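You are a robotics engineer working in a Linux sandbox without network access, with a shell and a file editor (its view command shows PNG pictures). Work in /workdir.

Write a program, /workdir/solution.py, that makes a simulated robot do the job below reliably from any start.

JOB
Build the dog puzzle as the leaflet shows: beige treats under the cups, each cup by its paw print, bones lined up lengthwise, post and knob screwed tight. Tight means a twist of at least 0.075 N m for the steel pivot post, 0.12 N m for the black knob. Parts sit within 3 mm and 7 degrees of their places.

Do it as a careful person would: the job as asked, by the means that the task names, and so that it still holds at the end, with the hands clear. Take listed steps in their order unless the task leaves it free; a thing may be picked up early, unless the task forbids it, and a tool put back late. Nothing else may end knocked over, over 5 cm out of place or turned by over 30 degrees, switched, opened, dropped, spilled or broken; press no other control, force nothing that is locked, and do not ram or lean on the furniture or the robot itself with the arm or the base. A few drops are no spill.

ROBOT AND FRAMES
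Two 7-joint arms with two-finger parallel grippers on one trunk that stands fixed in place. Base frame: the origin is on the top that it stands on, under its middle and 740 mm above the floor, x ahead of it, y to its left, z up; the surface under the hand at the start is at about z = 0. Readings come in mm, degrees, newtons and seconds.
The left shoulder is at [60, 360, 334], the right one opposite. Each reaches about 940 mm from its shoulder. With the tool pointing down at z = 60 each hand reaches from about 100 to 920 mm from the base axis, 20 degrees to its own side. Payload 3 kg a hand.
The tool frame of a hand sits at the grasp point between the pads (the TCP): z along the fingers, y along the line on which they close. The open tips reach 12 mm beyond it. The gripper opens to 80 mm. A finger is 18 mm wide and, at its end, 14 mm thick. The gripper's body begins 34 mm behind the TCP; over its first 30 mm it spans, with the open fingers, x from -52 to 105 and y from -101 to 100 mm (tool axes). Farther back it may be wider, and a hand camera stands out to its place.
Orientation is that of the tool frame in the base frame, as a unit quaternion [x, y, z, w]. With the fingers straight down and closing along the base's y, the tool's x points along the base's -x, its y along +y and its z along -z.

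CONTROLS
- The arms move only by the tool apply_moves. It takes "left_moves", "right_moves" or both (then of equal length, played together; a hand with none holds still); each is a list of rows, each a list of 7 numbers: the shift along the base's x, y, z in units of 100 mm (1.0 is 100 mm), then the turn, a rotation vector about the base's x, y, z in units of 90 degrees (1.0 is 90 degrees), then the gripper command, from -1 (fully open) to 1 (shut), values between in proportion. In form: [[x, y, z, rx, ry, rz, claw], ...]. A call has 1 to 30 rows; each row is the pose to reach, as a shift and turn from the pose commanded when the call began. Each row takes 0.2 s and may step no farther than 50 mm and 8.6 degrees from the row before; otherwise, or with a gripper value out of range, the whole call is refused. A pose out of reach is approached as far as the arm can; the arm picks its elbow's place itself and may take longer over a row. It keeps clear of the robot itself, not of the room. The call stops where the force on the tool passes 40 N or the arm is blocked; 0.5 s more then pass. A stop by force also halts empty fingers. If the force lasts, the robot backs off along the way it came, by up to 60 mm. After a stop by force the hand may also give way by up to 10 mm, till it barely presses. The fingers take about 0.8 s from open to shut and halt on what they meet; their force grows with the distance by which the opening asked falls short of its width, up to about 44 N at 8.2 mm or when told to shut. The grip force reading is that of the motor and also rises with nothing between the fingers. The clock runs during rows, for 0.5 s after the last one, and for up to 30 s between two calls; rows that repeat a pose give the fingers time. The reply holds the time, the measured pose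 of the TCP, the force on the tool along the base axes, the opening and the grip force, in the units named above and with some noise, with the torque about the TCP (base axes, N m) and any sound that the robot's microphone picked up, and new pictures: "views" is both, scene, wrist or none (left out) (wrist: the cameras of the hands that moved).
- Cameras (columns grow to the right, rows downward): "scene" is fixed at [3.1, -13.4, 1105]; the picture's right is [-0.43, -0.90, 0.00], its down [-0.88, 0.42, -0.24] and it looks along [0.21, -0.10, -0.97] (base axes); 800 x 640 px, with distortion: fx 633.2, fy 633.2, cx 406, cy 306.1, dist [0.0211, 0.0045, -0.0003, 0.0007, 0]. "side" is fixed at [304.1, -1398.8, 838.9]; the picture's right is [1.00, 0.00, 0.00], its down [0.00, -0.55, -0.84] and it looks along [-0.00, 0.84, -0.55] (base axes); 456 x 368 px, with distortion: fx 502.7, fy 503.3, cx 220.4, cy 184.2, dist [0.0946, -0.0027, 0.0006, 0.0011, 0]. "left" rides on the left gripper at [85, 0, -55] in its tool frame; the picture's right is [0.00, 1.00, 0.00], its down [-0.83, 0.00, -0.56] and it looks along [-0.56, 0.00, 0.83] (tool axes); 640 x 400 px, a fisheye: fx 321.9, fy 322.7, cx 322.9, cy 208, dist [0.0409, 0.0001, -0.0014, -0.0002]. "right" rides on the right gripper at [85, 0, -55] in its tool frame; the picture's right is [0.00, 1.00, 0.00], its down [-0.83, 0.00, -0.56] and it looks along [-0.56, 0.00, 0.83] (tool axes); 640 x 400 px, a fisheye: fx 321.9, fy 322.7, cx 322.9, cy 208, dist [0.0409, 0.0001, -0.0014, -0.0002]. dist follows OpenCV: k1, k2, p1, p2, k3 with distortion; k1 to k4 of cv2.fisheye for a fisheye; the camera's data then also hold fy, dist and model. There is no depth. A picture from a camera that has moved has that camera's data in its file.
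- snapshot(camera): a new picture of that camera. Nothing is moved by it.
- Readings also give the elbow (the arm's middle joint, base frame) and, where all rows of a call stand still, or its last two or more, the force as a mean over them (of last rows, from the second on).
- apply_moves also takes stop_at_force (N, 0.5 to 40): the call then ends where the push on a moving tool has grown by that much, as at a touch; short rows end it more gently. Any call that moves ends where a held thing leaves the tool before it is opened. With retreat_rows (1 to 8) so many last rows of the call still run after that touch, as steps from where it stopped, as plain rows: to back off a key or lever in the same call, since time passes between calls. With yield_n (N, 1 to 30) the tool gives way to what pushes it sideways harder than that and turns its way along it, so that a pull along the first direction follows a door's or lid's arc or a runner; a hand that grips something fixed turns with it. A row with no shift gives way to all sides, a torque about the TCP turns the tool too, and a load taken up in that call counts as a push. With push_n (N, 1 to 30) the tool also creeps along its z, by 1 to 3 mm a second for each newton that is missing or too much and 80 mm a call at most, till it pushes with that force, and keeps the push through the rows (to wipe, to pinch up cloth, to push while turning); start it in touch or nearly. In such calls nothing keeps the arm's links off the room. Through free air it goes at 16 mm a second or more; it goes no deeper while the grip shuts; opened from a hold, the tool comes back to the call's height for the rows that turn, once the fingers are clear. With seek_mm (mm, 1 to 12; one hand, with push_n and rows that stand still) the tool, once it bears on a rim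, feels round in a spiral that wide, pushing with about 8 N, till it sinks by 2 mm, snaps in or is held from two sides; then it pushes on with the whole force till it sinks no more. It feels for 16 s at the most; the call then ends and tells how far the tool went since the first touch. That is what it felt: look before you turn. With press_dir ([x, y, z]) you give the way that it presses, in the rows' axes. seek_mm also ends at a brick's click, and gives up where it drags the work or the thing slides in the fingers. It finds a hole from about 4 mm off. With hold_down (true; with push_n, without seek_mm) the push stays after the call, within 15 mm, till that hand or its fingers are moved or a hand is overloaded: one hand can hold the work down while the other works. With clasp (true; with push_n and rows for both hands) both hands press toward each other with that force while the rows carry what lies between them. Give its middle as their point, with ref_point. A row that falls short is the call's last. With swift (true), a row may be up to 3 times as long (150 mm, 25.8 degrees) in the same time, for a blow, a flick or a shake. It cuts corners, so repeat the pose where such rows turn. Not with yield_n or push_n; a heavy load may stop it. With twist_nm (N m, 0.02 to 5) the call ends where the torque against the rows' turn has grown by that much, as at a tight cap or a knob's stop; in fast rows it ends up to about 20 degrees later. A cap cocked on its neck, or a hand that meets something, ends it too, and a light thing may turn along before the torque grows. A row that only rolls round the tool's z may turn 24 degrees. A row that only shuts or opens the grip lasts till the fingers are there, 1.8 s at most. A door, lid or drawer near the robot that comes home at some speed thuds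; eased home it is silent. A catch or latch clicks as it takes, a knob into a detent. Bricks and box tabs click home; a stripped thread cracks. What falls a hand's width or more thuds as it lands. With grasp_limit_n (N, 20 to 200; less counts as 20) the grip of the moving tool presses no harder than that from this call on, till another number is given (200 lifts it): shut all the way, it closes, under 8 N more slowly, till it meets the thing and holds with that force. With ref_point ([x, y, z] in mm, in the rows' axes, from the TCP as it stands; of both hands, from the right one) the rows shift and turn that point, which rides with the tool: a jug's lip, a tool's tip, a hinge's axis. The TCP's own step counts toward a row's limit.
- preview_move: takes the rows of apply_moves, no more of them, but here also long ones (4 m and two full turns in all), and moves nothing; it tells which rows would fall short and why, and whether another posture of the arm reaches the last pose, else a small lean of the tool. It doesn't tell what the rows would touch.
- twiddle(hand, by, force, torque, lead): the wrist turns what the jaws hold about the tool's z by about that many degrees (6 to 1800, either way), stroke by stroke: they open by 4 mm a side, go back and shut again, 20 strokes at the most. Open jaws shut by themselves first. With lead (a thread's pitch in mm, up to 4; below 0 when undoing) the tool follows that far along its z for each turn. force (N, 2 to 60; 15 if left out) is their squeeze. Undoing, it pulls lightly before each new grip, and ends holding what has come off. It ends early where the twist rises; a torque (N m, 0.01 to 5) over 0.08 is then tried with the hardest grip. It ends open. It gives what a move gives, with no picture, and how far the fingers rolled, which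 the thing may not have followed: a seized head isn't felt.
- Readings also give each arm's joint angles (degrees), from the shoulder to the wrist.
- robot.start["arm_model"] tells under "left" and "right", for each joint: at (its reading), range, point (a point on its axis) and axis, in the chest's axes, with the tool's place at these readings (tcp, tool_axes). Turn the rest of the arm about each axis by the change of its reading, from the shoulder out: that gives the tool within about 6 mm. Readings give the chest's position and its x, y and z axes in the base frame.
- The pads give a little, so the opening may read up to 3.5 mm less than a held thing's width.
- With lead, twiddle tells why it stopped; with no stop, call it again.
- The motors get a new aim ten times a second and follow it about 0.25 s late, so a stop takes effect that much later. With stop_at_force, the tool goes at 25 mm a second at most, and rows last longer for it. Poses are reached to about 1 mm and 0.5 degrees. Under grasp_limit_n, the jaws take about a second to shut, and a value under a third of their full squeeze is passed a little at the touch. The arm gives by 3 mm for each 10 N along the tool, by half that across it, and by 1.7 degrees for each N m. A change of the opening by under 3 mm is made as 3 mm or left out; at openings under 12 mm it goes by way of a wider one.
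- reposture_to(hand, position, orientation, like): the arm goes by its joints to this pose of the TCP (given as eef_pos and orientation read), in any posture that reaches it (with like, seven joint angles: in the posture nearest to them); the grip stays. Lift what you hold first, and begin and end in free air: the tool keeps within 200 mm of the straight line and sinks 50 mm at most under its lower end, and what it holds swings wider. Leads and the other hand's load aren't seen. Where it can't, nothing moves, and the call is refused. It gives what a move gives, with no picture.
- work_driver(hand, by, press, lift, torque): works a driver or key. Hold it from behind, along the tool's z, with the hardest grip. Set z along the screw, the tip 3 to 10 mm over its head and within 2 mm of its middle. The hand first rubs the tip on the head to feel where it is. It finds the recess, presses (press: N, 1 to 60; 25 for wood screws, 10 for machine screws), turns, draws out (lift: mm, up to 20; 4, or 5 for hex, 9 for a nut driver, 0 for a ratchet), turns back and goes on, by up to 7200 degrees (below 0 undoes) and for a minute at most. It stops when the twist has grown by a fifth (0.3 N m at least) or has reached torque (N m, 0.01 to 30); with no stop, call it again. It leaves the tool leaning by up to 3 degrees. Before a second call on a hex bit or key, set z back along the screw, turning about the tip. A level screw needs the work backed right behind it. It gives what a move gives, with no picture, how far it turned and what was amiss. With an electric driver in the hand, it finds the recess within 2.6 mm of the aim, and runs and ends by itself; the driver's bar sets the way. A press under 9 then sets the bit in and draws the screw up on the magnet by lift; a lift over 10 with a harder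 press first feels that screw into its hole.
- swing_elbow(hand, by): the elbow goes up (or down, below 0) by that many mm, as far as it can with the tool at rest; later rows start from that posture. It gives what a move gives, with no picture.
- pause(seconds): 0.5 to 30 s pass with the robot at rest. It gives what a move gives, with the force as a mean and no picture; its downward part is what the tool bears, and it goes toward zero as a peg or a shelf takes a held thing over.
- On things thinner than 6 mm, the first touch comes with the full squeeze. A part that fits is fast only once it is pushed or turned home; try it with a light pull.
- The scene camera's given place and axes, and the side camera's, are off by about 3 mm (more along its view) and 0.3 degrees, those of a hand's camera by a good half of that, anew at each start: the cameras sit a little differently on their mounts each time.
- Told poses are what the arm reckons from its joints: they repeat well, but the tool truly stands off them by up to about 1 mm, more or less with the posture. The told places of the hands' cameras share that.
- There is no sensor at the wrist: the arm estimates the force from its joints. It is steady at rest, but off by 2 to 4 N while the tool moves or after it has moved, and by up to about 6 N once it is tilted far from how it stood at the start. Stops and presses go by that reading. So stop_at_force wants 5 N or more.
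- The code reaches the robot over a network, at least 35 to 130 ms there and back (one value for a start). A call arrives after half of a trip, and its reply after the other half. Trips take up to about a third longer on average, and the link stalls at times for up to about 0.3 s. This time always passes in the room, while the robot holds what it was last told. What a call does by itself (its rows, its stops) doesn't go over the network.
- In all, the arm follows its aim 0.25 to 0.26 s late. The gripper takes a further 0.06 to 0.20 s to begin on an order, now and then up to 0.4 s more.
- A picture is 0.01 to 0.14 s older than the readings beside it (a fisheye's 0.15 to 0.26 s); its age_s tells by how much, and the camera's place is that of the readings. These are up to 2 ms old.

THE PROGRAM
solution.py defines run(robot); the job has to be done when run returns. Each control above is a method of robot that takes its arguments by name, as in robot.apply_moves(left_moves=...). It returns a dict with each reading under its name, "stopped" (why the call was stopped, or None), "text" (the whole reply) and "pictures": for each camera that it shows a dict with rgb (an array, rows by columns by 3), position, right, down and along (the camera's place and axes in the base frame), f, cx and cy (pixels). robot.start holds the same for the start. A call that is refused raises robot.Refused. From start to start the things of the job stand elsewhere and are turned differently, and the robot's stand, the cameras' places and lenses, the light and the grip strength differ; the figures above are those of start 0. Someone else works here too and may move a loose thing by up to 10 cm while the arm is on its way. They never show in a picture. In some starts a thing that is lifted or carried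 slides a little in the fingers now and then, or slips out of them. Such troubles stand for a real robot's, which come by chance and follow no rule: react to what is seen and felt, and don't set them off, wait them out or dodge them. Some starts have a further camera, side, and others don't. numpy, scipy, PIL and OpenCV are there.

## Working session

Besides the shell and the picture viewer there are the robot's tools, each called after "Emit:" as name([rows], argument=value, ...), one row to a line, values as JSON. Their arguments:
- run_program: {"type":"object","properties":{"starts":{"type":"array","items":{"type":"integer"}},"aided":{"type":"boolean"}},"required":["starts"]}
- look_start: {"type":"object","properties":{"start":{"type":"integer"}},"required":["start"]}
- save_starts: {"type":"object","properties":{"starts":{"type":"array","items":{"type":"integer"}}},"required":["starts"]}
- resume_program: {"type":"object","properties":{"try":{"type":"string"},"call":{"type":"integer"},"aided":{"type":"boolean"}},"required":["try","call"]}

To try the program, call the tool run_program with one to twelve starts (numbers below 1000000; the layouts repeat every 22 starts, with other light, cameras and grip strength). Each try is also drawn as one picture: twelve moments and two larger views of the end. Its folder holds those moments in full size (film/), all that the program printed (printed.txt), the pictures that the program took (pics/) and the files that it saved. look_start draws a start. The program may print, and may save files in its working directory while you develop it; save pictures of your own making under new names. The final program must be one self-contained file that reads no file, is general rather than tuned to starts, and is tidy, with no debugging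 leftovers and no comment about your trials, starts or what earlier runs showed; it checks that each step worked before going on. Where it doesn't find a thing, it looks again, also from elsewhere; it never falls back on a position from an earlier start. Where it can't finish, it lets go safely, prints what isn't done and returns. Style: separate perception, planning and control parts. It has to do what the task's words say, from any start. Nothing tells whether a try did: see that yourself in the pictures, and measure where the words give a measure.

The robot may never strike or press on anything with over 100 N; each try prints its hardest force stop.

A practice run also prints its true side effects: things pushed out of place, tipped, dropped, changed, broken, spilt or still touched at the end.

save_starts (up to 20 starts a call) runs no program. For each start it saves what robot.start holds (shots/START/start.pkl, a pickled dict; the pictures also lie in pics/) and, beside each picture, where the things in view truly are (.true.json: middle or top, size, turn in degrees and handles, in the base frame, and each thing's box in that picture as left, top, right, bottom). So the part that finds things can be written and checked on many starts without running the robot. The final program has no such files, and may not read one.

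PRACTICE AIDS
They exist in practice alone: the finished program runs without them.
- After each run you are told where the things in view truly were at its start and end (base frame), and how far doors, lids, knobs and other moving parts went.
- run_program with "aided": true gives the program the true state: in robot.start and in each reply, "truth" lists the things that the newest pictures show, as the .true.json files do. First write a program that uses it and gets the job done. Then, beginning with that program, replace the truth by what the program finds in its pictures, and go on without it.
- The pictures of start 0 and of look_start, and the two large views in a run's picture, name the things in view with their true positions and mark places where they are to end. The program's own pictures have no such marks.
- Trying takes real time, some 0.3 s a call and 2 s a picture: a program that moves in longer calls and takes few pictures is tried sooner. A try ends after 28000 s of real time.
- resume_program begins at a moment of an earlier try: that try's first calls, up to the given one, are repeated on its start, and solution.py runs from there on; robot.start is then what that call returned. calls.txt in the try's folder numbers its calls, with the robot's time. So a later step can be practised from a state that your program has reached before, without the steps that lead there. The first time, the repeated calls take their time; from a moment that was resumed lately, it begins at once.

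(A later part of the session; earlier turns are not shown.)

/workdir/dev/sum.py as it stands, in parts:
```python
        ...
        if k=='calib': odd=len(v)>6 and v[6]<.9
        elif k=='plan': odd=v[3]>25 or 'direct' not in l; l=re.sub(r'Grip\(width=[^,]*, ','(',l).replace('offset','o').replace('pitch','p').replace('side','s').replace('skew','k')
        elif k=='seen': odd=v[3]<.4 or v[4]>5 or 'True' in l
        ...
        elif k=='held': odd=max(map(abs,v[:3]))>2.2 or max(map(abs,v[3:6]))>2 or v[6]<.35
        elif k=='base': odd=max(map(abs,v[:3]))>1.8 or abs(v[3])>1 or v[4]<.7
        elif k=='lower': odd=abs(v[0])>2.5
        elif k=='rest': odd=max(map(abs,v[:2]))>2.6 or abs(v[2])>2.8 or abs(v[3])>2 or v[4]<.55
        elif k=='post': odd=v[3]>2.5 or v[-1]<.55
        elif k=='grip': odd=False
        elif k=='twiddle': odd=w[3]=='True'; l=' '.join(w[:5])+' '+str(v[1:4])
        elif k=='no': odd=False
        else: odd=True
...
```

Emit:
run_program(starts=[111,116,121,128,130,131,117,124,126,123,125,127], aided=true)

```text
start 111: the program ran to its end; ended at 974 s after 371 calls; force stops 0; side effects: none; picture: runs/030_start111/film.png
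truly, at the start (base frame, mm): puzzle board middle [279.0, -220.0, 15.0], turned -95.0 degrees; beige dog treat middle [160.0, 55.0, 8.0], turned 12.0 degrees; red hiding cup middle [317.0, 238.0, 26.0], turned -97.0 degrees; beige dog treat middle [166.0, 4.0, 8.0], turned 159.0 degrees; blue hiding cup middle [125.0, 117.0, 26.0], turned -77.0 degrees; beige dog treat middle [264.0, -12.0, 8.0], turned -146.0 degrees; yellow hiding cup middle [479.0, -77.0, 26.0], turned -14.0 degrees; beige dog treat middle [255.0, 98.0, 8.0], turned -68.0 degrees; green hiding cup middle [626.0, 59.0, 26.0], turned 128.0 degrees; orange treat bone middle [150.0, -521.0, 11.0], turned 31.0 degrees; brown dog treat middle [358.0, 42.0, 8.0], turned -84.0 degrees; brown dog treat middle [377.0, 143.0, 8.0], turned 88.0 degrees; teal treat bone middle [338.0, -493.0, 11.0], turned -98.0 degrees; brown dog treat middle [470.0, 5.0, 8.0], turned -148.0 degrees; brown dog treat middle [500.0, 74.0, 8.0], turned 145.0 degrees; white cover bone middle [448.0, -507.0, 8.0], turned -68.0 degrees
truly, at the end (base frame, mm): puzzle board middle [276.0, -217.0, 15.0], turned -96.0 degrees; red hiding cup middle [246.0, -92.0, 49.0], turned -178.0 degrees; blue hiding cup middle [329.0, -100.0, 49.0], turned -159.0 degrees; beige dog treat middle [247.0, -91.0, 22.0], turned -151.0 degrees; yellow hiding cup middle [222.0, -335.0, 49.0], turned -94.0 degrees; beige dog treat middle [305.0, -342.0, 22.0], turned 1.0 degrees; green hiding cup middle [305.0, -343.0, 49.0], turned 122.0 degrees; orange treat bone middle [275.0, -216.0, 56.0], turned 85.0 degrees; brown dog treat middle [279.0, -167.0, 56.0], turned -135.0 degrees; brown dog treat middle [282.0, -166.0, 77.0], turned 83.0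 degrees; teal treat bone middle [277.0, -217.0, 77.0], turned 85.0 degrees; brown dog treat middle [271.0, -265.0, 57.0], turned -93.0 degrees; brown dog treat middle [271.0, -266.0, 78.0], turned 87.0 degrees; white cover bone middle [276.0, -217.0, 95.0], turned 84.0 degrees; grey spacer middle [276.0, -217.0, 38.0], turned -73.0 degrees; brass collar middle [276.0, -217.0, 110.0], turned 26.0 degrees

start 116: the program ran to its end; ended at 986 s after 376 calls; force stops 0; side effects: none; picture: runs/030_start116/film.png
truly, at the start (base frame, mm): puzzle board middle [285.0, -228.0, 15.0], turned -80.0 degrees; beige dog treat middle [180.0, 17.0, 8.0], turned -89.0 degrees; red hiding cup middle [328.0, 164.0, 26.0], turned -161.0 degrees; beige dog treat middle [372.0, -23.0, 8.0], turned 85.0 degrees; blue hiding cup middle [184.0, 182.0, 26.0], turned -113.0 degrees; beige dog treat middle [383.0, 45.0, 8.0], turned -89.0 degrees; yellow hiding cup middle [441.0, -250.0, 26.0], turned -15.0 degrees; beige dog treat middle [256.0, 15.0, 8.0], turned -114.0 degrees; green hiding cup middle [413.0, 233.0, 26.0], turned 114.0 degrees; orange treat bone middle [111.0, -509.0, 11.0], turned -126.0 degrees; brown dog treat middle [436.0, -24.0, 8.0], turned -36.0 degrees; brown dog treat middle [342.0, 100.0, 8.0], turned -99.0 degrees; teal treat bone middle [286.0, -523.0, 11.0], turned -99.0 degrees; brown dog treat middle [487.0, -176.0, 8.0], turned 107.0 degrees; brown dog treat middle [477.0, 27.0, 8.0], turned 28.0 degrees; white cover bone middle [452.0, -482.0, 8.0], turned 24.0 degrees
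truly, at the end (base frame, mm): puzzle board middle [285.0, -228.0, 15.0], turned -80.0 degrees; beige dog treat middle [264.0, -356.0, 22.0], turned -124.0 degrees; red hiding cup middle [223.0, -115.0, 49.0], turned -167.0 degrees; beige dog treat middle [306.0, -101.0, 22.0], turned 81.0 degrees; blue hiding cup middle [306.0, -101.0, 49.0], turned -103.0 degrees; beige dog treat middle [347.0, -341.0, 22.0], turned 176.0 degrees; yellow hiding cup middle [264.0, -356.0, 49.0], turned -50.0 degrees; beige dog treat middle [224.0, -116.0, 22.0], turned -133.0 degrees; green hiding cup middle [347.0, -342.0, 49.0], turned 153.0 degrees; orange treat bone middle [285.0, -228.0, 56.0], turned 99.0 degrees; brown dog treat middle [294.0, -276.0, 56.0], turned 34.0 degrees; brown dog treat middle [276.0, -178.0, 78.0], turned -149.0 degrees; teal treat bone middle [285.0, -228.0, 77.0], turned 100.0 degrees; brown dog treat middle [278.0, -177.0, 57.0], turned 56.0 degrees; brown dog treat middle [294.0, -278.0, 77.0], turned -35.0 degrees; white cover bone middle [285.0, -228.0, 95.0], turned 100.0 degrees
the part slipped out of the fingers

start 121: the program ran to its end; ended at 988 s after 388 calls; force stops 0; side effects: none; picture: runs/030_start121/film.png
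truly, at the start (base frame, mm): puzzle board middle [298.0, -208.0, 15.0], turned -91.0 degrees; beige dog treat middle [131.0, -45.0, 8.0], turned 70.0 degrees; red hiding cup middle [331.0, 187.0, 26.0], turned 28.0 degrees; beige dog treat middle [43.0, 71.0, 8.0], turned 13.0 degrees; blue hiding cup middle [222.0, 123.0, 26.0], turned 39.0 degrees; beige dog treat middle [169.0, 9.0, 8.0], turned -104.0 degrees; yellow hiding cup middle [438.0, -132.0, 26.0], turned -46.0 degrees; beige dog treat middle [222.0, 7.0, 8.0], turned -148.0 degrees; green hiding cup middle [519.0, 124.0, 26.0], turned -27.0 degrees; orange treat bone middle [189.0, -471.0, 11.0], turned 33.0 degrees; brown dog treat middle [432.0, -61.0, 8.0], turned -31.0 degrees; brown dog treat middle [475.0, 38.0, 8.0], turned 127.0 degrees; teal treat bone middle [314.0, -533.0, 11.0], turned -95.0 degrees; brown dog treat middle [327.0, 52.0, 8.0], turned -77.0 degrees; brown dog treat middle [366.0, 108.0, 8.0], turned -92.0 degrees; white cover bone middle [441.0, -531.0, 8.0], turned -77.0 degrees
truly, at the end (base frame, mm): puzzle board middle [298.0, -207.0, 15.0], turned -91.0 degrees; beige dog treat middle [253.0, -330.0, 22.0], turned 100.0 degrees; red hiding cup middle [257.0, -84.0, 49.0], turned 72.0 degrees; blue hiding cup middle [341.0, -86.0, 49.0], turned 24.0 degrees; beige dog treat middle [341.0, -86.0, 22.0], turned -58.0 degrees; yellow hiding cup middle [254.0, -328.0, 49.0], turned -106.0 degrees; beige dog treat middle [257.0, -85.0, 22.0], turned -134.0 degrees; green hiding cup middle [338.0, -329.0, 49.0], turned -118.0 degrees; orange treat bone middle [298.0, -207.0, 56.0], turned -91.0 degrees; brown dog treat middle [299.0, -156.0, 57.0], turned -72.0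 degrees; brown dog treat middle [297.0, -157.0, 78.0], turned 81.0 degrees; teal treat bone middle [297.0, -207.0, 77.0], turned 89.0 degrees; brown dog treat middle [299.0, -257.0, 56.0], turned -39.0 degrees; brown dog treat middle [297.0, -257.0, 77.0], turned -170.0 degrees; white cover bone middle [298.0, -208.0, 95.0], turned -91.0 degrees; grey spacer middle [298.0, -208.0, 38.0], turned -134.0 degrees

start 128: the program ran to its end; ended at 982 s after 357 calls; force stops 0; side effects: none; picture: runs/030_start128/film.png
truly, at the start (base frame, mm): puzzle board middle [277.0, 81.0, 15.0], turned -78.0 degrees; beige dog treat middle [121.0, 185.0, 8.0], turned 136.0 degrees; red hiding cup middle [379.0, 491.0, 26.0], turned -176.0 degrees; beige dog treat middle [200.0, 409.0, 8.0], turned 171.0 degrees; blue hiding cup middle [252.0, 494.0, 26.0], turned -157.0 degrees; beige dog treat middle [290.0, 333.0, 8.0], turned -123.0 degrees; yellow hiding cup middle [513.0, 252.0, 26.0], turned -83.0 degrees; beige dog treat middle [352.0, 302.0, 8.0], turned -102.0 degrees; green hiding cup middle [547.0, 463.0, 26.0], turned 83.0 degrees; orange treat bone middle [178.0, -170.0, 11.0], turned -25.0 degrees; brown dog treat middle [401.0, 291.0, 8.0], turned 164.0 degrees; brown dog treat middle [242.0, 362.0, 8.0], turned -78.0 degrees; teal treat bone middle [344.0, -198.0, 11.0], turned -87.0 degrees; brown dog treat middle [406.0, 420.0, 8.0], turned -30.0 degrees; brown dog treat middle [311.0, 385.0, 8.0], turned -96.0 degrees; white cover bone middle [424.0, -190.0, 8.0], turned -94.0 degrees
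truly, at the end (base frame, mm): puzzle board middle [277.0, 80.0, 15.0], turned -78.0 degrees; red hiding cup middle [210.0, 191.0, 49.0], turned 166.0 degrees; beige dog treat middle [343.0, -31.0, 22.0], turned -155.0 degrees; blue hiding cup middle [293.0, 208.0, 49.0], turned -178.0 degrees; beige dog treat middle [211.0, 191.0, 22.0], turned -81.0 degrees; yellow hiding cup middle [262.0, -47.0, 49.0], turned -132.0 degrees; beige dog treat middle [292.0, 209.0, 22.0], turned -80.0 degrees; green hiding cup middle [344.0, -30.0, 49.0], turned -15.0 degrees; orange treat bone middle [277.0, 80.0, 56.0], turned -78.0 degrees; brown dog treat middle [267.0, 128.0, 56.0], turned 126.0 degrees; brown dog treat middle [288.0, 31.0, 78.0], turned -94.0 degrees; teal treat bone middle [277.0, 80.0, 77.0], turned -78.0 degrees; brown dog treat middle [267.0, 129.0, 77.0], turned 176.0 degrees; brown dog treat middle [287.0, 32.0, 57.0], turned -9.0 degrees; white cover bone middle [277.0, 81.0, 95.0], turned -78.0 degrees; grey spacer middle [277.0, 81.0, 38.0], turned 91.0 degrees
the left arm was stopped: stopped (left hand): the held thing left the tool; the commanded pose is now the measured one

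start 130: the program ran to its end; ended at 920 s after 364 calls; force stops 0; side effects: none; picture: runs/030_start130/film.png
truly, at the start (base frame, mm): puzzle board middle [323.0, -21.0, 15.0], turned -92.0 degrees; beige dog treat middle [202.0, 205.0, 8.0], turned -115.0 degrees; red hiding cup middle [460.0, 469.0, 26.0], turned 16.0 degrees; beige dog treat middle [114.0, 224.0, 8.0], turned -20.0 degrees; blue hiding cup middle [348.0, 353.0, 26.0], turned 153.0 degrees; beige dog treat middle [282.0, 220.0, 8.0], turned -72.0 degrees; yellow hiding cup middle [458.0, 149.0, 26.0], turned -77.0 degrees; beige dog treat middle [178.0, 298.0, 8.0], turned -95.0 degrees; green hiding cup middle [566.0, 267.0, 26.0], turned 1.0 degrees; orange treat bone middle [179.0, -256.0, 11.0], turned 164.0 degrees; brown dog treat middle [385.0, 174.0, 8.0], turned 78.0 degrees; brown dog treat middle [340.0, 254.0, 8.0], turned 90.0 degrees; teal treat bone middle [310.0, -305.0, 11.0], turned -83.0 degrees; brown dog treat middle [572.0, 195.0, 8.0], turned -35.0 degrees; brown dog treat middle [435.0, 290.0, 8.0], turned -65.0 degrees; white cover bone middle [412.0, -300.0, 8.0], turned -110.0 degrees
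truly, at the end (base frame, mm): puzzle board middle [321.0, -20.0, 15.0], turned -93.0 degrees; beige dog treat middle [369.0, 100.0, 22.0], turned -149.0 degrees; red hiding cup middle [285.0, 104.0, 49.0], turned -62.0 degrees; beige dog treat middle [274.0, -141.0, 22.0], turned 38.0 degrees; blue hiding cup middle [368.0, 100.0, 49.0], turned 131.0 degrees; beige dog treat middle [285.0, 104.0, 22.0], turned -90.0 degrees; yellow hiding cup middle [274.0, -141.0, 49.0], turned -80.0 degrees; beige dog treat middle [358.0, -144.0, 22.0], turned -157.0 degrees; green hiding cup middle [357.0, -144.0, 49.0], turned -2.0 degrees; orange treat bone middle [321.0, -21.0, 56.0], turned -92.0 degrees; brown dog treat middle [323.0, 31.0, 57.0], turned -59.0 degrees; brown dog treat middle [320.0, -71.0, 56.0], turned -167.0 degrees; teal treat bone middle [321.0, -20.0, 77.0], turned -92.0 degrees; brown dog treat middle [319.0, -71.0, 77.0], turned -38.0 degrees; brown dog treat middle [321.0, 32.0, 78.0], turned -111.0 degrees; white cover bone middle [321.0, -20.0, 95.0], turned -92.0 degrees

start 131: the program ran to its end; ended at 196 s after 93 calls; force stops 0; side effects: none; picture: runs/030_start131/film.png
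truly, at the start (base frame, mm): puzzle board middle [303.0, -211.0, 15.0], turned -100.0 degrees; beige dog treat middle [121.0, -50.0, 8.0], turned -70.0 degrees; red hiding cup middle [362.0, 225.0, 26.0], turned 112.0 degrees; beige dog treat middle [243.0, 51.0, 8.0], turned -114.0 degrees; blue hiding cup middle [278.0, 200.0, 26.0], turned 109.0 degrees; beige dog treat middle [370.0, -6.0, 8.0], turned -98.0 degrees; yellow hiding cup middle [568.0, -120.0, 26.0], turned -97.0 degrees; beige dog treat middle [222.0, 98.0, 8.0], turned -82.0 degrees; green hiding cup middle [554.0, 146.0, 26.0], turned -76.0 degrees; orange treat bone middle [132.0, -530.0, 11.0], turned 5.0 degrees; brown dog treat middle [439.0, 15.0, 8.0], turned -114.0 degrees; brown dog treat middle [315.0, 120.0, 8.0], turned 168.0 degrees; teal treat bone middle [276.0, -510.0, 11.0], turned -108.0 degrees; brown dog treat middle [567.0, 30.0, 8.0], turned -27.0 degrees; brown dog treat middle [424.0, 104.0, 8.0], turned 52.0 degrees; white cover bone middle [447.0, -526.0, 8.0], turned -1.0 degrees
truly, at the end (base frame, mm): puzzle board middle [303.0, -211.0, 15.0], turned -100.0 degrees; beige dog treat middle [121.0, -50.0, 8.0], turned -70.0 degrees; red hiding cup middle [362.0, 225.0, 26.0], turned 112.0 degrees; beige dog treat middle [243.0, 51.0, 8.0], turned -114.0 degrees; blue hiding cup middle [278.0, 200.0, 26.0], turned 109.0 degrees; beige dog treat middle [370.0, -6.0, 8.0], turned -98.0 degrees; yellow hiding cup middle [568.0, -120.0, 26.0], turned -97.0 degrees; beige dog treat middle [222.0, 98.0, 8.0], turned -82.0 degrees; green hiding cup middle [554.0, 146.0, 26.0], turned -76.0 degrees; orange treat bone middle [132.0, -530.0, 11.0], turned 5.0 degrees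; brown dog treat middle [439.0, 15.0, 8.0], turned -114.0 degrees; brown dog treat middle [315.0, 120.0, 8.0], turned 168.0 degrees; teal treat bone middle [276.0, -510.0, 11.0], turned -108.0 degrees; brown dog treat middle [567.0, 30.0, 8.0], turned -27.0 degrees; brown dog treat middle [424.0, 104.0, 8.0], turned 52.0 degrees; white cover bone middle [447.0, -526.0, 8.0], turned -1.0 degrees
the board isn't where it seemed to be
the board isn't where it seemed to be
the board isn't where it seemed to be
the board isn't where it seemed to be
the board isn't where it seemed to be
the board isn't where it seemed to be
Not done: beige treat, beige treat, beige treat, beige treat, red cup, yellow cup, green cup, blue cup, post, spacer, orange bone, brown treat, brown treat, teal bone, brown treat, brown treat, white bone, collar, knob

start 117: the program ran to its end; ended at 994 s after 384 calls; force stops 0; side effects: none; picture: runs/030_start117/film.png
truly, at the start (base frame, mm): puzzle board middle [286.0, -121.0, 15.0], turned -83.0 degrees; beige dog treat middle [206.0, 158.0, 8.0], turned 178.0 degrees; red hiding cup middle [319.0, 326.0, 26.0], turned -21.0 degrees; beige dog treat middle [250.0, 235.0, 8.0], turned -174.0 degrees; blue hiding cup middle [148.0, 216.0, 26.0], turned 173.0 degrees; beige dog treat middle [291.0, 84.0, 8.0], turned -115.0 degrees; yellow hiding cup middle [440.0, -27.0, 26.0], turned -77.0 degrees; beige dog treat middle [431.0, 74.0, 8.0], turned -73.0 degrees; green hiding cup middle [528.0, 230.0, 26.0], turned -138.0 degrees; orange treat bone middle [181.0, -475.0, 11.0], turned 162.0 degrees; brown dog treat middle [241.0, 111.0, 8.0], turned -89.0 degrees; brown dog treat middle [344.0, 96.0, 8.0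], turned -101.0 degrees; teal treat bone middle [340.0, -443.0, 11.0], turned -100.0 degrees; brown dog treat middle [496.0, 132.0, 8.0], turned 174.0 degrees; brown dog treat middle [300.0, 205.0, 8.0], turned -55.0 degrees; white cover bone middle [435.0, -436.0, 8.0], turned 85.0 degrees
truly, at the end (base frame, mm): puzzle board middle [286.0, -120.0, 15.0], turned -83.0 degrees; red hiding cup middle [230.0, -4.0, 49.0], turned -90.0 degrees; blue hiding cup middle [313.0, 6.0, 49.0], turned -173.0 degrees; beige dog treat middle [229.0, -4.0, 22.0], turned -120.0 degrees; yellow hiding cup middle [259.0, -246.0, 49.0], turned -85.0 degrees; beige dog treat middle [313.0, 6.0, 22.0], turned -81.0 degrees; green hiding cup middle [343.0, -236.0, 49.0], turned 124.0 degrees; orange treat bone middle [285.0, -120.0, 55.0], turned 97.0 degrees; brown dog treat middle [291.0, -170.0, 57.0], turned -158.0 degrees; brown dog treat middle [279.0, -69.0, 56.0], turned -140.0 degrees; teal treat bone middle [285.0, -120.0, 76.0], turned 97.0 degrees; brown dog treat middle [292.0, -170.0, 78.0], turned 159.0 degrees; brown dog treat middle [279.0, -70.0, 77.0], turned -108.0 degrees; white cover bone middle [285.0, -120.0, 94.0], turned 97.0 degrees; grey spacer middle [286.0, -120.0, 38.0], turned 100.0 degrees; brass collar middle [285.0, -120.0, 109.0], turned -140.0 degrees
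the right arm has no clear way
the part slipped out of the fingers
the part slipped out of the fingers

start 124: the program ran to its end; ended at 972 s after 377 calls; force stops 0; side effects: none; picture: runs/030_start124/film.png
truly, at the start (base frame, mm): puzzle board middle [321.0, -222.0, 15.0], turned -87.0 degrees; beige dog treat middle [128.0, -30.0, 8.0], turned 141.0 degrees; red hiding cup middle [386.0, 220.0, 26.0], turned 109.0 degrees; beige dog treat middle [201.0, 8.0, 8.0], turned -27.0 degrees; blue hiding cup middle [163.0, 113.0, 26.0], turned 33.0 degrees; beige dog treat middle [169.0, -85.0, 8.0], turned -173.0 degrees; yellow hiding cup middle [498.0, -168.0, 26.0], turned 177.0 degrees; beige dog treat middle [260.0, 4.0, 8.0], turned 14.0 degrees; green hiding cup middle [504.0, 37.0, 26.0], turned 149.0 degrees; orange treat bone middle [151.0, -487.0, 11.0], turned 130.0 degrees; brown dog treat middle [471.0, -101.0, 8.0], turned -86.0 degrees; brown dog treat middle [398.0, 12.0, 8.0], turned 78.0 degrees; teal treat bone middle [298.0, -499.0, 11.0], turned -118.0 degrees; brown dog treat middle [570.0, -153.0, 8.0], turned 37.0 degrees; brown dog treat middle [492.0, 144.0, 8.0], turned -13.0 degrees; white cover bone middle [463.0, -462.0, 8.0], turned -5.0 degrees
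truly, at the end (base frame, mm): puzzle board middle [321.0, -223.0, 15.0], turned -87.0 degrees; beige dog treat middle [286.0, -348.0, 22.0], turned 159.0 degrees; red hiding cup middle [273.0, -103.0, 49.0], turned 66.0 degrees; beige dog treat middle [366.0, -344.0, 22.0], turned -49.0 degrees; blue hiding cup middle [356.0, -98.0, 49.0], turned 6.0 degrees; beige dog treat middle [273.0, -104.0, 22.0], turned -170.0 degrees; yellow hiding cup middle [287.0, -347.0, 49.0], turned 135.0 degrees; beige dog treat middle [357.0, -99.0, 22.0], turned 2.0 degrees; green hiding cup middle [387.0, -333.0, 54.0], turned 150.0 degrees; orange treat bone middle [322.0, -222.0, 56.0], turned 93.0 degrees; brown dog treat middle [319.0, -172.0, 56.0], turned -128.0 degrees; brown dog treat middle [320.0, -171.0, 77.0], turned 80.0 degrees; teal treat bone middle [322.0, -222.0, 77.0], turned 93.0 degrees; brown dog treat middle [325.0, -270.0, 57.0], turned 98.0 degrees; brown dog treat middle [325.0, -272.0, 78.0], turned -25.0 degrees; white cover bone middle [322.0, -223.0, 95.0], turned 93.0 degrees

start 126: the program ran to its end; ended at 1013 s after 385 calls; force stops 0; side effects: none; picture: runs/030_start126/film.png
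truly, at the start (base frame, mm): puzzle board middle [264.0, -210.0, 15.0], turned 73.0 degrees; beige dog treat middle [173.0, 53.0, 8.0], turned 105.0 degrees; red hiding cup middle [294.0, 252.0, 26.0], turned 28.0 degrees; beige dog treat middle [140.0, 101.0, 8.0], turned 69.0 degrees; blue hiding cup middle [87.0, 175.0, 26.0], turned 76.0 degrees; beige dog treat middle [231.0, 4.0, 8.0], turned 82.0 degrees; yellow hiding cup middle [454.0, -152.0, 26.0], turned 105.0 degrees; beige dog treat middle [250.0, 94.0, 8.0], turned -45.0 degrees; green hiding cup middle [416.0, 285.0, 26.0], turned 81.0 degrees; orange treat bone middle [122.0, -500.0, 11.0], turned -118.0 degrees; brown dog treat middle [321.0, 15.0, 8.0], turned -96.0 degrees; brown dog treat middle [344.0, 81.0, 8.0], turned -111.0 degrees; teal treat bone middle [281.0, -491.0, 11.0], turned -100.0 degrees; brown dog treat middle [473.0, 30.0, 8.0], turned -113.0 degrees; brown dog treat middle [462.0, 110.0, 8.0], turned 137.0 degrees; white cover bone middle [386.0, -560.0, 8.0], turned -88.0 degrees
truly, at the end (base frame, mm): puzzle board middle [263.0, -210.0, 15.0], turned 73.0 degrees; red hiding cup middle [268.0, -339.0, 49.0], turned 85.0 degrees; blue hiding cup middle [187.0, -315.0, 49.0], turned 179.0 degrees; yellow hiding cup middle [338.0, -105.0, 49.0], turned 118.0 degrees; beige dog treat middle [339.0, -105.0, 22.0], turned -62.0 degrees; green hiding cup middle [259.0, -81.0, 49.0], turned 63.0 degrees; orange treat bone middle [264.0, -210.0, 56.0], turned 73.0 degrees; brown dog treat middle [250.0, -256.0, 56.0], turned -114.0 degrees; brown dog treat middle [279.0, -162.0, 57.0], turned -174.0 degrees; teal treat bone middle [264.0, -210.0, 77.0], turned 73.0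 degrees; brown dog treat middle [249.0, -258.0, 77.0], turned -148.0 degrees; brown dog treat middle [278.0, -162.0, 78.0], turned 89.0 degrees; white cover bone middle [263.0, -210.0, 95.0], turned 73.0 degrees; grey spacer middle [263.0, -210.0, 38.0], turned 119.0 degrees; brass collar middle [264.0, -210.0, 110.0], turned -4.0 degrees; steel pivot post middle [263.0, -210.0, 73.0], turned -151.0 degrees
the green cup isn't between the fingers

start 123: the program ran to its end; ended at 900 s after 357 calls; force stops 0; side effects: none; picture: runs/030_start123/film.png
truly, at the start (base frame, mm): puzzle board middle [322.0, -186.0, 15.0], turned -93.0 degrees; beige dog treat middle [141.0, -50.0, 8.0], turned 20.0 degrees; red hiding cup middle [286.0, 228.0, 26.0], turned 21.0 degrees; beige dog treat middle [135.0, 15.0, 8.0], turned 130.0 degrees; blue hiding cup middle [166.0, 183.0, 26.0], turned 71.0 degrees; beige dog treat middle [299.0, 31.0, 8.0], turned -111.0 degrees; yellow hiding cup middle [566.0, -92.0, 26.0], turned 136.0 degrees; beige dog treat middle [228.0, 27.0, 8.0], turned -43.0 degrees; green hiding cup middle [444.0, 173.0, 26.0], turned 94.0 degrees; orange treat bone middle [199.0, -496.0, 11.0], turned -44.0 degrees; brown dog treat middle [402.0, 43.0, 8.0], turned -117.0 degrees; brown dog treat middle [356.0, 117.0, 8.0], turned -29.0 degrees; teal treat bone middle [326.0, -488.0, 11.0], turned -96.0 degrees; brown dog treat middle [564.0, 12.0, 8.0], turned 146.0 degrees; brown dog treat middle [469.0, 86.0, 8.0], turned -1.0 degrees; white cover bone middle [428.0, -506.0, 8.0], turned 101.0 degrees
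truly, at the end (base frame, mm): puzzle board middle [323.0, -187.0, 15.0], turned -93.0 degrees; red hiding cup middle [288.0, -63.0, 49.0], turned 47.0 degrees; blue hiding cup middle [372.0, -69.0, 49.0], turned 53.0 degrees; beige dog treat middle [288.0, -63.0, 22.0], turned -129.0 degrees; yellow hiding cup middle [274.0, -307.0, 49.0], turned 86.0 degrees; beige dog treat middle [372.0, -67.0, 22.0], turned -76.0 degrees; green hiding cup middle [358.0, -311.0, 49.0], turned 120.0 degrees; orange treat bone middle [323.0, -187.0, 56.0], turned 86.0 degrees; brown dog treat middle [326.0, -136.0, 56.0], turned -122.0 degrees; brown dog treat middle [327.0, -136.0, 77.0], turned -92.0 degrees; teal treat bone middle [323.0, -188.0, 77.0], turned 87.0 degrees; brown dog treat middle [320.0, -236.0, 57.0], turned 113.0 degrees; brown dog treat middle [321.0, -237.0, 78.0], turned -20.0 degrees; white cover bone middle [323.0, -187.0, 95.0], turned 86.0 degrees; grey spacer middle [322.0, -187.0, 38.0], turned 68.0 degrees; brass collar middle [322.0, -187.0, 110.0], turned 136.0 degrees

start 125: the program ran to its end; ended at 993 s after 369 calls; force stops 0; side effects: none; picture: runs/030_start125/film.png
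truly, at the start (base frame, mm): puzzle board middle [324.0, -132.0, 15.0], turned -88.0 degrees; beige dog treat middle [215.0, 103.0, 8.0], turned -142.0 degrees; red hiding cup middle [287.0, 329.0, 26.0], turned -4.0 degrees; beige dog treat middle [141.0, 83.0, 8.0], turned 154.0 degrees; blue hiding cup middle [99.0, 170.0, 26.0], turned -82.0 degrees; beige dog treat middle [283.0, 93.0, 8.0], turned -12.0 degrees; yellow hiding cup middle [516.0, 22.0, 26.0], turned 86.0 degrees; beige dog treat middle [201.0, 185.0, 8.0], turned -96.0 degrees; green hiding cup middle [392.0, 311.0, 26.0], turned -26.0 degrees; orange treat bone middle [207.0, -499.0, 11.0], turned -97.0 degrees; brown dog treat middle [458.0, 43.0, 8.0], turned 157.0 degrees; brown dog treat middle [253.0, 213.0, 8.0], turned -84.0 degrees; teal treat bone middle [311.0, -410.0, 11.0], turned -100.0 degrees; brown dog treat middle [435.0, 119.0, 8.0], turned -92.0 degrees; brown dog treat middle [437.0, 166.0, 8.0], turned -123.0 degrees; white cover bone middle [433.0, -399.0, 8.0], turned -80.0 degrees
truly, at the end (base frame, mm): puzzle board middle [322.0, -126.0, 15.0], turned -90.0 degrees; beige dog treat middle [366.0, -4.0, 22.0], turned 175.0 degrees; red hiding cup middle [282.0, -4.0, 49.0], turned 40.0 degrees; beige dog treat middle [279.0, -248.0, 22.0], turned -146.0 degrees; blue hiding cup middle [366.0, -5.0, 49.0], turned -127.0 degrees; beige dog treat middle [282.0, -5.0, 22.0], turned -26.0 degrees; yellow hiding cup middle [280.0, -247.0, 49.0], turned 25.0 degrees; beige dog treat middle [365.0, -248.0, 22.0], turned -127.0 degrees; green hiding cup middle [364.0, -248.0, 49.0], turned -147.0 degrees; orange treat bone middle [322.0, -125.0, 56.0], turned 90.0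 degrees; brown dog treat middle [321.0, -74.0, 56.0], turned 141.0 degrees; brown dog treat middle [322.0, -176.0, 78.0], turned -159.0 degrees; teal treat bone middle [323.0, -125.0, 77.0], turned -94.0 degrees; brown dog treat middle [323.0, -176.0, 57.0], turned -153.0 degrees; brown dog treat middle [326.0, -76.0, 77.0], turned -158.0 degrees; white cover bone middle [323.0, -126.0, 95.0], turned 90.0 degrees
the board isn't where it was

start 127: the program ran to its end; ended at 944 s after 360 calls; force stops 0; side effects: none; picture: runs/030_start127/film.png
truly, at the start (base frame, mm): puzzle board middle [294.0, -219.0, 15.0], turned -96.0 degrees; beige dog treat middle [135.0, -3.0, 8.0], turned -83.0 degrees; red hiding cup middle [337.0, 265.0, 26.0], turned 0.0 degrees; beige dog treat middle [124.0, 43.0, 8.0], turned -115.0 degrees; blue hiding cup middle [239.0, 144.0, 26.0], turned 99.0 degrees; beige dog treat middle [401.0, 17.0, 8.0], turned -55.0 degrees; yellow hiding cup middle [506.0, -229.0, 26.0], turned -27.0 degrees; beige dog treat middle [349.0, -16.0, 8.0], turned -59.0 degrees; green hiding cup middle [564.0, 131.0, 26.0], turned 156.0 degrees; orange treat bone middle [197.0, -493.0, 11.0], turned -68.0 degrees; brown dog treat middle [228.0, 2.0, 8.0], turned -14.0 degrees; brown dog treat middle [479.0, 46.0, 8.0], turned -179.0 degrees; teal treat bone middle [324.0, -584.0, 11.0], turned 114.0 degrees; brown dog treat middle [632.0, -23.0, 8.0], turned -93.0 degrees; brown dog treat middle [543.0, 47.0, 8.0], turned 106.0 degrees; white cover bone middle [431.0, -511.0, 8.0], turned -95.0 degrees
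truly, at the end (base frame, mm): puzzle board middle [293.0, -218.0, 15.0], turned -96.0 degrees; red hiding cup middle [264.0, -93.0, 49.0], turned -81.0 degrees; blue hiding cup middle [346.0, -101.0, 49.0], turned 48.0 degrees; beige dog treat middle [347.0, -100.0, 22.0], turned -62.0 degrees; yellow hiding cup middle [240.0, -335.0, 49.0], turned -78.0 degrees; beige dog treat middle [263.0, -92.0, 22.0], turned -63.0 degrees; green hiding cup middle [323.0, -344.0, 49.0], turned 60.0 degrees; orange treat bone middle [292.0, -218.0, 56.0], turned 84.0 degrees; brown dog treat middle [298.0, -169.0, 57.0], turned -51.0 degrees; brown dog treat middle [288.0, -267.0, 56.0], turned -125.0 degrees; teal treat bone middle [292.0, -218.0, 76.0], turned -95.0 degrees; brown dog treat middle [287.0, -268.0, 77.0], turned -97.0 degrees; brown dog treat middle [297.0, -168.0, 78.0], turned 102.0 degrees; white cover bone middle [292.0, -218.0, 94.0], turned 84.0 degrees; grey spacer middle [293.0, -217.0, 38.0], turned 97.0 degrees; brass collar middle [292.0, -218.0, 109.0], turned 144.0 degrees
```

```bash
cd /workdir && python3 - <<'E'
s=open('dev/sum.py').read()
s=s.replace("elif k=='twiddle': odd=w[3]=='True';","elif k=='twiddle': odd=w[3]=='True' and not (v[0]<15 or 325<v[0]<365 or 650<v[0]<700);")
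s=s.replace("elif k=='no': odd=False","elif k in('no','SWING','END','REFUSED'): odd=False")
s=s.replace("elif k=='rest': odd=max(map(abs,v[:2]))>2.6 or abs(v[2])>2.8 or abs(v[3])>2 or v[4]<.55","elif k=='rest': odd=max(map(abs,v[:2]))>2.8 or abs(v[2])>3.9 or abs(v[3])>2 or v[4]<.42")
s=s.replace("odd=max(map(abs,v[:3]))>1.8 or abs(v[3])>1 or v[4]<.7","odd=max(map(abs,v[:3]))>2.4 or abs(v[3])>1.2 or v[4]<.7")
s=s.replace("odd=v[3]>25 or 'direct' not in l;","odd=v[3]>40 or 'direct' not in l;")
s=s.replace("l[:170]","l[:130]")
open('dev/sum.py','w').write(s)
E
N=24 python3 dev/sum.py 030 | cut -c1-220; python3 dev/acc.py 030
```

```text
== 030_start111
 8 post     |#170 t440 twiddle True 155.00 [273.5, -219.8, 101.9]
 8 post     |#173 t444 base board [-2.5 2.6 0.3] -0.43 0.95 0.54
 10 orange b|#190 t471 plan orange bone [150.7 -521.0 0.0] right 36.23 -147.93 (p=-45, o=57.0, s=0.0, k=0.0) [1.0 59.8 -86.4 166.1 74.6 103.8 -
 15 brown tr|#309 t692 rest brown treat [-0.6 2.9 3.4] 0.00 0.71 1.00
 16 white bo|#320 t714 held [2.0 0.5 -3.8] [-0.1 0.2 -0.0] 0.82 0.61 33.20
== 030_start116
 10 orange b|#185 t457 plan orange bone [109.7 -510.4 0.0] right 25.89 -125.72 (p=-45, o=57.0, s=0.0, k=0.0) [-96.5 -0.6 -3.0 165.1 21.4 59.2 7
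 18 knob    |#349 t766    stopped: stopped in row 2 (left hand): the held thing left the tool; the commanded pose is now the measured one
 18 knob    |#349 t766 SLIP apply_moves left [518.8 -262.6 91.6] from [519.0 -262.3 45.8] w 0.00
 18 knob    |#349 t766 PRINT the part slipped out of the fingers
== 030_start117
 7 green cup|#140 t281 lower True 5.26 [0.4 -0.3 5.3] [-1.4 1.1 1.1]
 7 green cup|#141 t283    stopped: stopped in row 3 (left hand): it sank and bears again, or is held from two sides; the commanded pose is now 
 7 green cup|#141 t283 seek [-0.0 0.9 -0.5]
 9 spacer   |#178 t440 lower True 33.79 [0.5 0.1 33.8] [-0.2 0.7 1.5]
 9 spacer   |#179 t445    stopped: stopped in row 3 (left hand): it sank and bears again, or is held from two sides; the commanded pose is now 
 9 spacer   |#179 t445 seek [0.0 0.5 -4.7]
 10 orange b|#195 t472 PRINT the right arm has no clear way
 10 orange b|#198 t476 plan orange bone [179.1 -475.7 0.0] right 41.74 161.38 (p=16, o=0.0, s=0.0, k=0.0) [-70.6 13.9 40.6 158.4 155.0 -29.3 12
 10 orange b|#214 t507 held [-4.5 0.2 0.3] [-0.3 13.9 -0.6] 0.78 0.74 33.70
 13 teal bon|#267 t603 lower True 35.98 [0.0 0.7 36.0] [-0.2 0.2 -0.5]
 13 teal bon|#268 t611    stopped: stopped in row 3 (left hand): it sank and bears again, or is held from two sides; the commanded pose is now 
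 13 teal bon|#268 t611 seek [0.0 0.1 -8.2]
 16 white bo|#319 t702 held [0.1 0.6 -2.6] [-0.1 0.4 -0.3] 0.95 0.61 33.60
 18 knob    |#348 t756    stopped: stopped in row 3 (left hand): the held thing left the tool; the commanded pose is now the measured one
 18 knob    |#348 t756 SLIP apply_moves left [438.5 -314.6 45.8] from [438.5 -315.1 16.2] w 0.00
 18 knob    |#348 t756 PRINT the part slipped out of the fingers
 18 knob    |#357 t771    stopped: stopped in row 3 (left hand): the held thing left the tool; the commanded pose is now the measured one
 18 knob    |#357 t771 SLIP apply_moves left [437.9 -314.6 46.5] from [437.8 -315.0 16.2] w 0.00
 18 knob    |#357 t771 PRINT the part slipped out of the fingers
== 030_start121
            |#20 t44 calib right [0.1 0.2 1.9 -0.1 0.0 0.0] 0.88 [299.0 -208.0 0.0] -90.61
 1 beige tre|#46 t110 held [-0.1 -0.0 -3.0] [0.0 1.0 0.0] 0.83 0.68 21.60
 5 blue cup |#120 t245 lower True 4.24 [-0.2 0.1 4.2] [0.0 -0.1 0.1]
 5 blue cup |#121 t248    stopped: stopped in row 3 (right hand): it sank and bears again, or is held from two sides; the commanded pose is now
 5 blue cup |#121 t248 seek [-0.3 -1.3 -1.9]
 10 orange b|#196 t470 plan orange bone [191.0 -471.4 0.0] right 39.07 32.84 (p=0, o=57.0, s=0.0, k=0.0) [78.0 -15.7 -85.8 167.7 129.7 -20.6 -1
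 10 orange b|#202 t485    pv: right hand would fall short: row 1 (row 1: joint 4 at its end (1 is at the shoulder); short by 36.0 mm and 0.0 de
 10 orange b|#202 t485 plan orange bone [188.9 -471.0 0.0] left 33.12 32.91 (p=-31, o=57.0, s=0.0, k=0.0) [55.0 73.3 36.1 49.9 -4.5 55.5 100.6]
 11 brown tr|#247 t572 held [0.5 0.4 -2.3] [-0.1 0.5 -0.0] 0.88 0.67 21.80
== 030_start123
 9 spacer   |#183 t428 lower True 33.81 [-0.2 0.0 33.8] [-0.5 0.4 0.9]
 9 spacer   |#184 t433    stopped: stopped in row 3 (left hand): it sank and bears again, or is held from two sides; the commanded pose is now 
 9 spacer   |#184 t433 seek [-0.8 0.7 -4.3]
== 030_start124
 10 orange b|#186 t444 plan orange bone [152.2 -486.6 0.0] right 20.78 -49.99 (p=-38, o=57.0, s=0.0, k=0.0) [-52.4 -1.4 0.3 163.5 -1.5 56.0 -0.
 10 orange b|#196 t466 TILTED orange treat bone [156.0 -492.0 63.0] 23 130.00
 10 orange b|#198 t470 TILTED green hiding cup [388.0 -333.0 55.0] 58 150.00
 10 orange b|#199 t472 TILTED orange treat bone [449.0 72.0 66.0] 19 135.00
 10 orange b|#200 t474 held [7.4 0.4 -18.2] [-0.1 -16.6 -0.1] 0.60 0.92 51.90
 10 orange b|#202 t479 lower False -2.99 [-0.0 0.5 -3.0] [-0.1 -1.3 3.2]
 10 orange b|#208 t491 seen [426.9 133.3 0.0] 0.76 52.69 False
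 18 knob    |#370 t951 TILTED green hiding cup [387.0 -333.0 54.0] 58 150.00
== 030_start125
            |#12 t28 calib left [-1.3 0.2 0.7 0.1 0.1 0.1] 0.89 [324.0 -132.8 0.0] -88.42
            |#20 t45 calib right [0.6 1.2 -0.2 -0.1 0.0 -0.0] 0.87 [324.4 -133.2 -0.0] -88.18
 1 beige tre|#37 t95 seen [214.5 102.3 0.0] 0.57 9.93 False
 4 red cup  |#90 t198 seen [285.9 329.5 0.0] 0.63 13.02 False
 8 post     |#171 t458 twiddle True 157.00 [325.4, -132.7, 103.6]
 8 post     |#174 t462 base board [-1.2 0.1 0.6] -2.09 0.42 0.58
 8 post     |#174 t462 base board [-0.6 0.1 0.6] -5.46 0.23 0.58
 8 post     |#174 t462 base board [-0.6 1.7 0.6] 4.96 0.14 0.59
 8 post     |#174 t462 base board [-1.3 1.8 -0.4] -13.25 0.15 0.60
 8 post     |#174 t462 base board [1.3 -0.4 0.1] 14.56 0.09 0.56
 8 post     |#179 t469 base board [-0.9 2.5 0.6] -1.99 0.42 0.74
 8 post     |#179 t469 base board [-0.4 0.3 0.3] -5.09 0.22 0.75
 8 post     |#179 t469 base board [0.0 0.7 0.1] 5.67 0.14 0.75
 8 post     |#179 t469 base board [0.1 1.0 0.2] -13.97 0.13 0.72
 8 post     |#179 t469 base board [1.3 -0.3 0.5] 13.97 0.13 0.68
 8 post     |#179 t469 PRINT the board isn't where it was
 15 brown tr|#302 t708 base teal bone [-0.4 0.8 -0.7] 0.44 0.69 0.63
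 15 brown tr|#308 t717 base teal bone [-0.2 0.9 -0.1] -4.02 0.73 0.63
 15 brown tr|#308 t717 rest brown treat [-0.1 -0.8 1.8] 0.00 0.30 1.00
== 030_start126
 4 red cup  |#96 t221 held [1.0 -0.0 -4.0] [0.0 -1.3 -0.0] 0.85 0.74 20.70
 7 green cup|#140 t301 bottom [416.4 285.0 -0.1] 0.04 0.96 [-6.7 -0.4 45.6]
 7 green cup|#140 t301 PRINT the green cup isn't between the fingers
 10 orange b|#195 t484 plan orange bone [122.8 -501.5 0.0] right 24.59 -117.92 (p=-45, o=57.0, s=0.0, k=0.0) [-90.1 -0.7 -2.9 165.1 20.2 59.3 7
 14 brown tr|#295 t670 held [0.3 0.2 -4.1] [-0.0 0.4 -0.0] 0.84 0.73 22.20
 17 collar  |#348 t767 lower True 14.90 [0.4 -0.5 14.9] [0.4 -0.4 -0.3]
 17 collar  |#349 t770    stopped: stopped in row 3 (left hand): it sank and bears again, or is held from two sides; the commanded pose is now 
 17 collar  |#349 t770 seek [-0.3 0.2 0.8]
 18 knob    |#378 t991 twiddle True 710.00 [263.0, -210.2, 135.0]
== 030_start127
 7 green cup|#148 t298 lower True 5.17 [0.3 -0.1 5.2] [1.1 1.1 -1.1]
 7 green cup|#149 t300    stopped: stopped in row 3 (left hand): it sank and bears again, or is held from two sides; the commanded pose is now 
 7 green cup|#149 t300 seek [0.2 1.1 -0.5]
 16 white bo|#305 t676 held [-0.0 0.1 -2.3] [-0.0 -0.1 -0.0] 0.95 0.61 33.70
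== 030_start128
 3 beige tre|#79 t187 held [-0.2 -0.2 -2.5] [0.1 -0.8 -0.0] 0.58 0.77 21.80
 5 blue cup |#110 t254 held [-0.1 0.2 -2.4] [-0.2 0.5 0.0] 0.87 0.71 20.80
 7 green cup|#139 t304 SLIP reposture_to left [540.6 253.9 129.1] from [545.9 463.4 120.0] w 0.00
 7 green cup|#139 t304 PRINT the left arm was stopped: stopped (left hand): the held thing left the tool; the commanded pose is now the measure
 8 post     |#180 t470 twiddle True 18.00 [277.5, 81.6, 101.3]
 10 orange b|#212 t524 held [0.3 0.1 -2.3] [0.0 -0.3 -0.2] 0.89 0.56 33.80
== 030_start130
 5 blue cup |#105 t216 seen [327.5 447.7 0.0] 0.67 96.12 False
 10 orange b|#190 t443 plan orange bone [177.6 -257.3 0.0] left 9.78 164.81 (p=0, o=-57.0, s=0.0, k=0.0) [39.2 46.0 40.1 100.6 -38.6 48.1 -97.5
== 030_start131
            |#12 t26 calib left [0.3 -1.4 0.2 0.1 0.0 0.0] 0.28 [306.1 -194.7 0.0] -99.74
            |#12 t26 PRINT the board isn't where it seemed to be
            |#27 t60 calib left [0.2 -1.3 0.3 0.1 0.0 0.0] 0.28 [306.6 -192.1 0.0] 80.27
            |#27 t60 PRINT the board isn't where it seemed to be
            |#42 t92 calib left [-0.0 -1.5 0.3 0.1 0.1 0.1] 0.30 [306.8 -190.5 0.0] -99.75
            |#42 t92 PRINT the board isn't where it seemed to be
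            |#57 t124 calib left [-0.2 -1.3 0.0 0.2 0.1 0.1] 0.29 [306.5 -192.3 0.0] 80.24
            |#57 t124 PRINT the board isn't where it seemed to be
            |#72 t156 calib left [0.3 -1.5 0.1 0.1 -0.0 -0.0] 0.29 [305.9 -195.0 0.0] -99.74
            |#72 t156 PRINT the board isn't where it seemed to be
            |#87 t188 calib left [0.1 -1.8 0.0 0.1 0.1 0.0] 0.28 [306.0 -195.0 0.0] -99.73
            |#87 t188 PRINT the board isn't where it seemed to be
            |#90 t191 PRINT Not done: beige treat, beige treat, beige treat, beige treat, red cup, yellow cup, green cup, blue cup, post, space
030_start111 bei 0.3 0.5 0.5 0.7 | cup 1.2 1.5 1.2 0.3 | bro 1.9 1.9 0.6 2.4 | bon 1.4 1.0 0.0
030_start116 bei 1.8 0.9 1.0 0.6 | cup 0.6 0.9 1.0 1.3 | bro 1.2 2.6 0.3 0.3 | bon 0.0 0.0 0.0
030_start117 bei 0.4 0.3 1.4 1.1 | cup 0.6 0.3 0.3 0.4 | bro 0.4 0.7 0.7 1.0 | bon 1.0 1.0 1.0
030_start121 bei 1.3 1.1 2.0 1.3 | cup 1.2 1.1 0.3 0.7 | bro 0.1 2.1 1.3 1.3 | bon 0.0 1.0 1.0
030_start123 bei 0.6 0.8 0.8 1.1 | cup 0.6 1.8 0.8 0.6 | bro 0.6 2.0 1.7 2.0 | bon 0.0 1.0 0.0
030_start124 bei 0.7 0.4 1.1 3.6 | cup 0.5 1.1 1.6 0.8 | bro 1.0 2.9 0.7 1.0 | bon 1.4 1.4 1.0
030_start125 bei 2.2 2.0 1.0 1.0 | cup 2.0 2.2 1.0 0.0 | bro 1.0 1.0 2.0 2.6 | bon 1.0 1.4/-4 1.0
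030_start126 bei 0.5 2.7 0.6 0.5 | cup 0.5 0.6 1.0 0.5 | bro 2.9 0.8 0.8 1.2 | bon 1.0 1.0 0.0
030_start127 bei 1.0 1.2 0.5 0.7 | cup 0.7 1.5 1.5 1.0 | bro 1.8 2.2 1.0 1.0 | bon 1.0 1.0 1.0
030_start128 bei 0.6 1.2 1.1 0.6 | cup 0.7 0.3 1.3 0.8 | bro 2.0 2.0 1.1 1.0 | bon 0.0 0.0 1.0
030_start130 bei 0.4 0.5 1.9 1.4 | cup 0.4 1.4 1.9 0.4 | bro 1.1 1.2 2.1 0.2 | bon 1.0 0.0 0.0
030_start131 bei  | cup  | bro  | bon 
```

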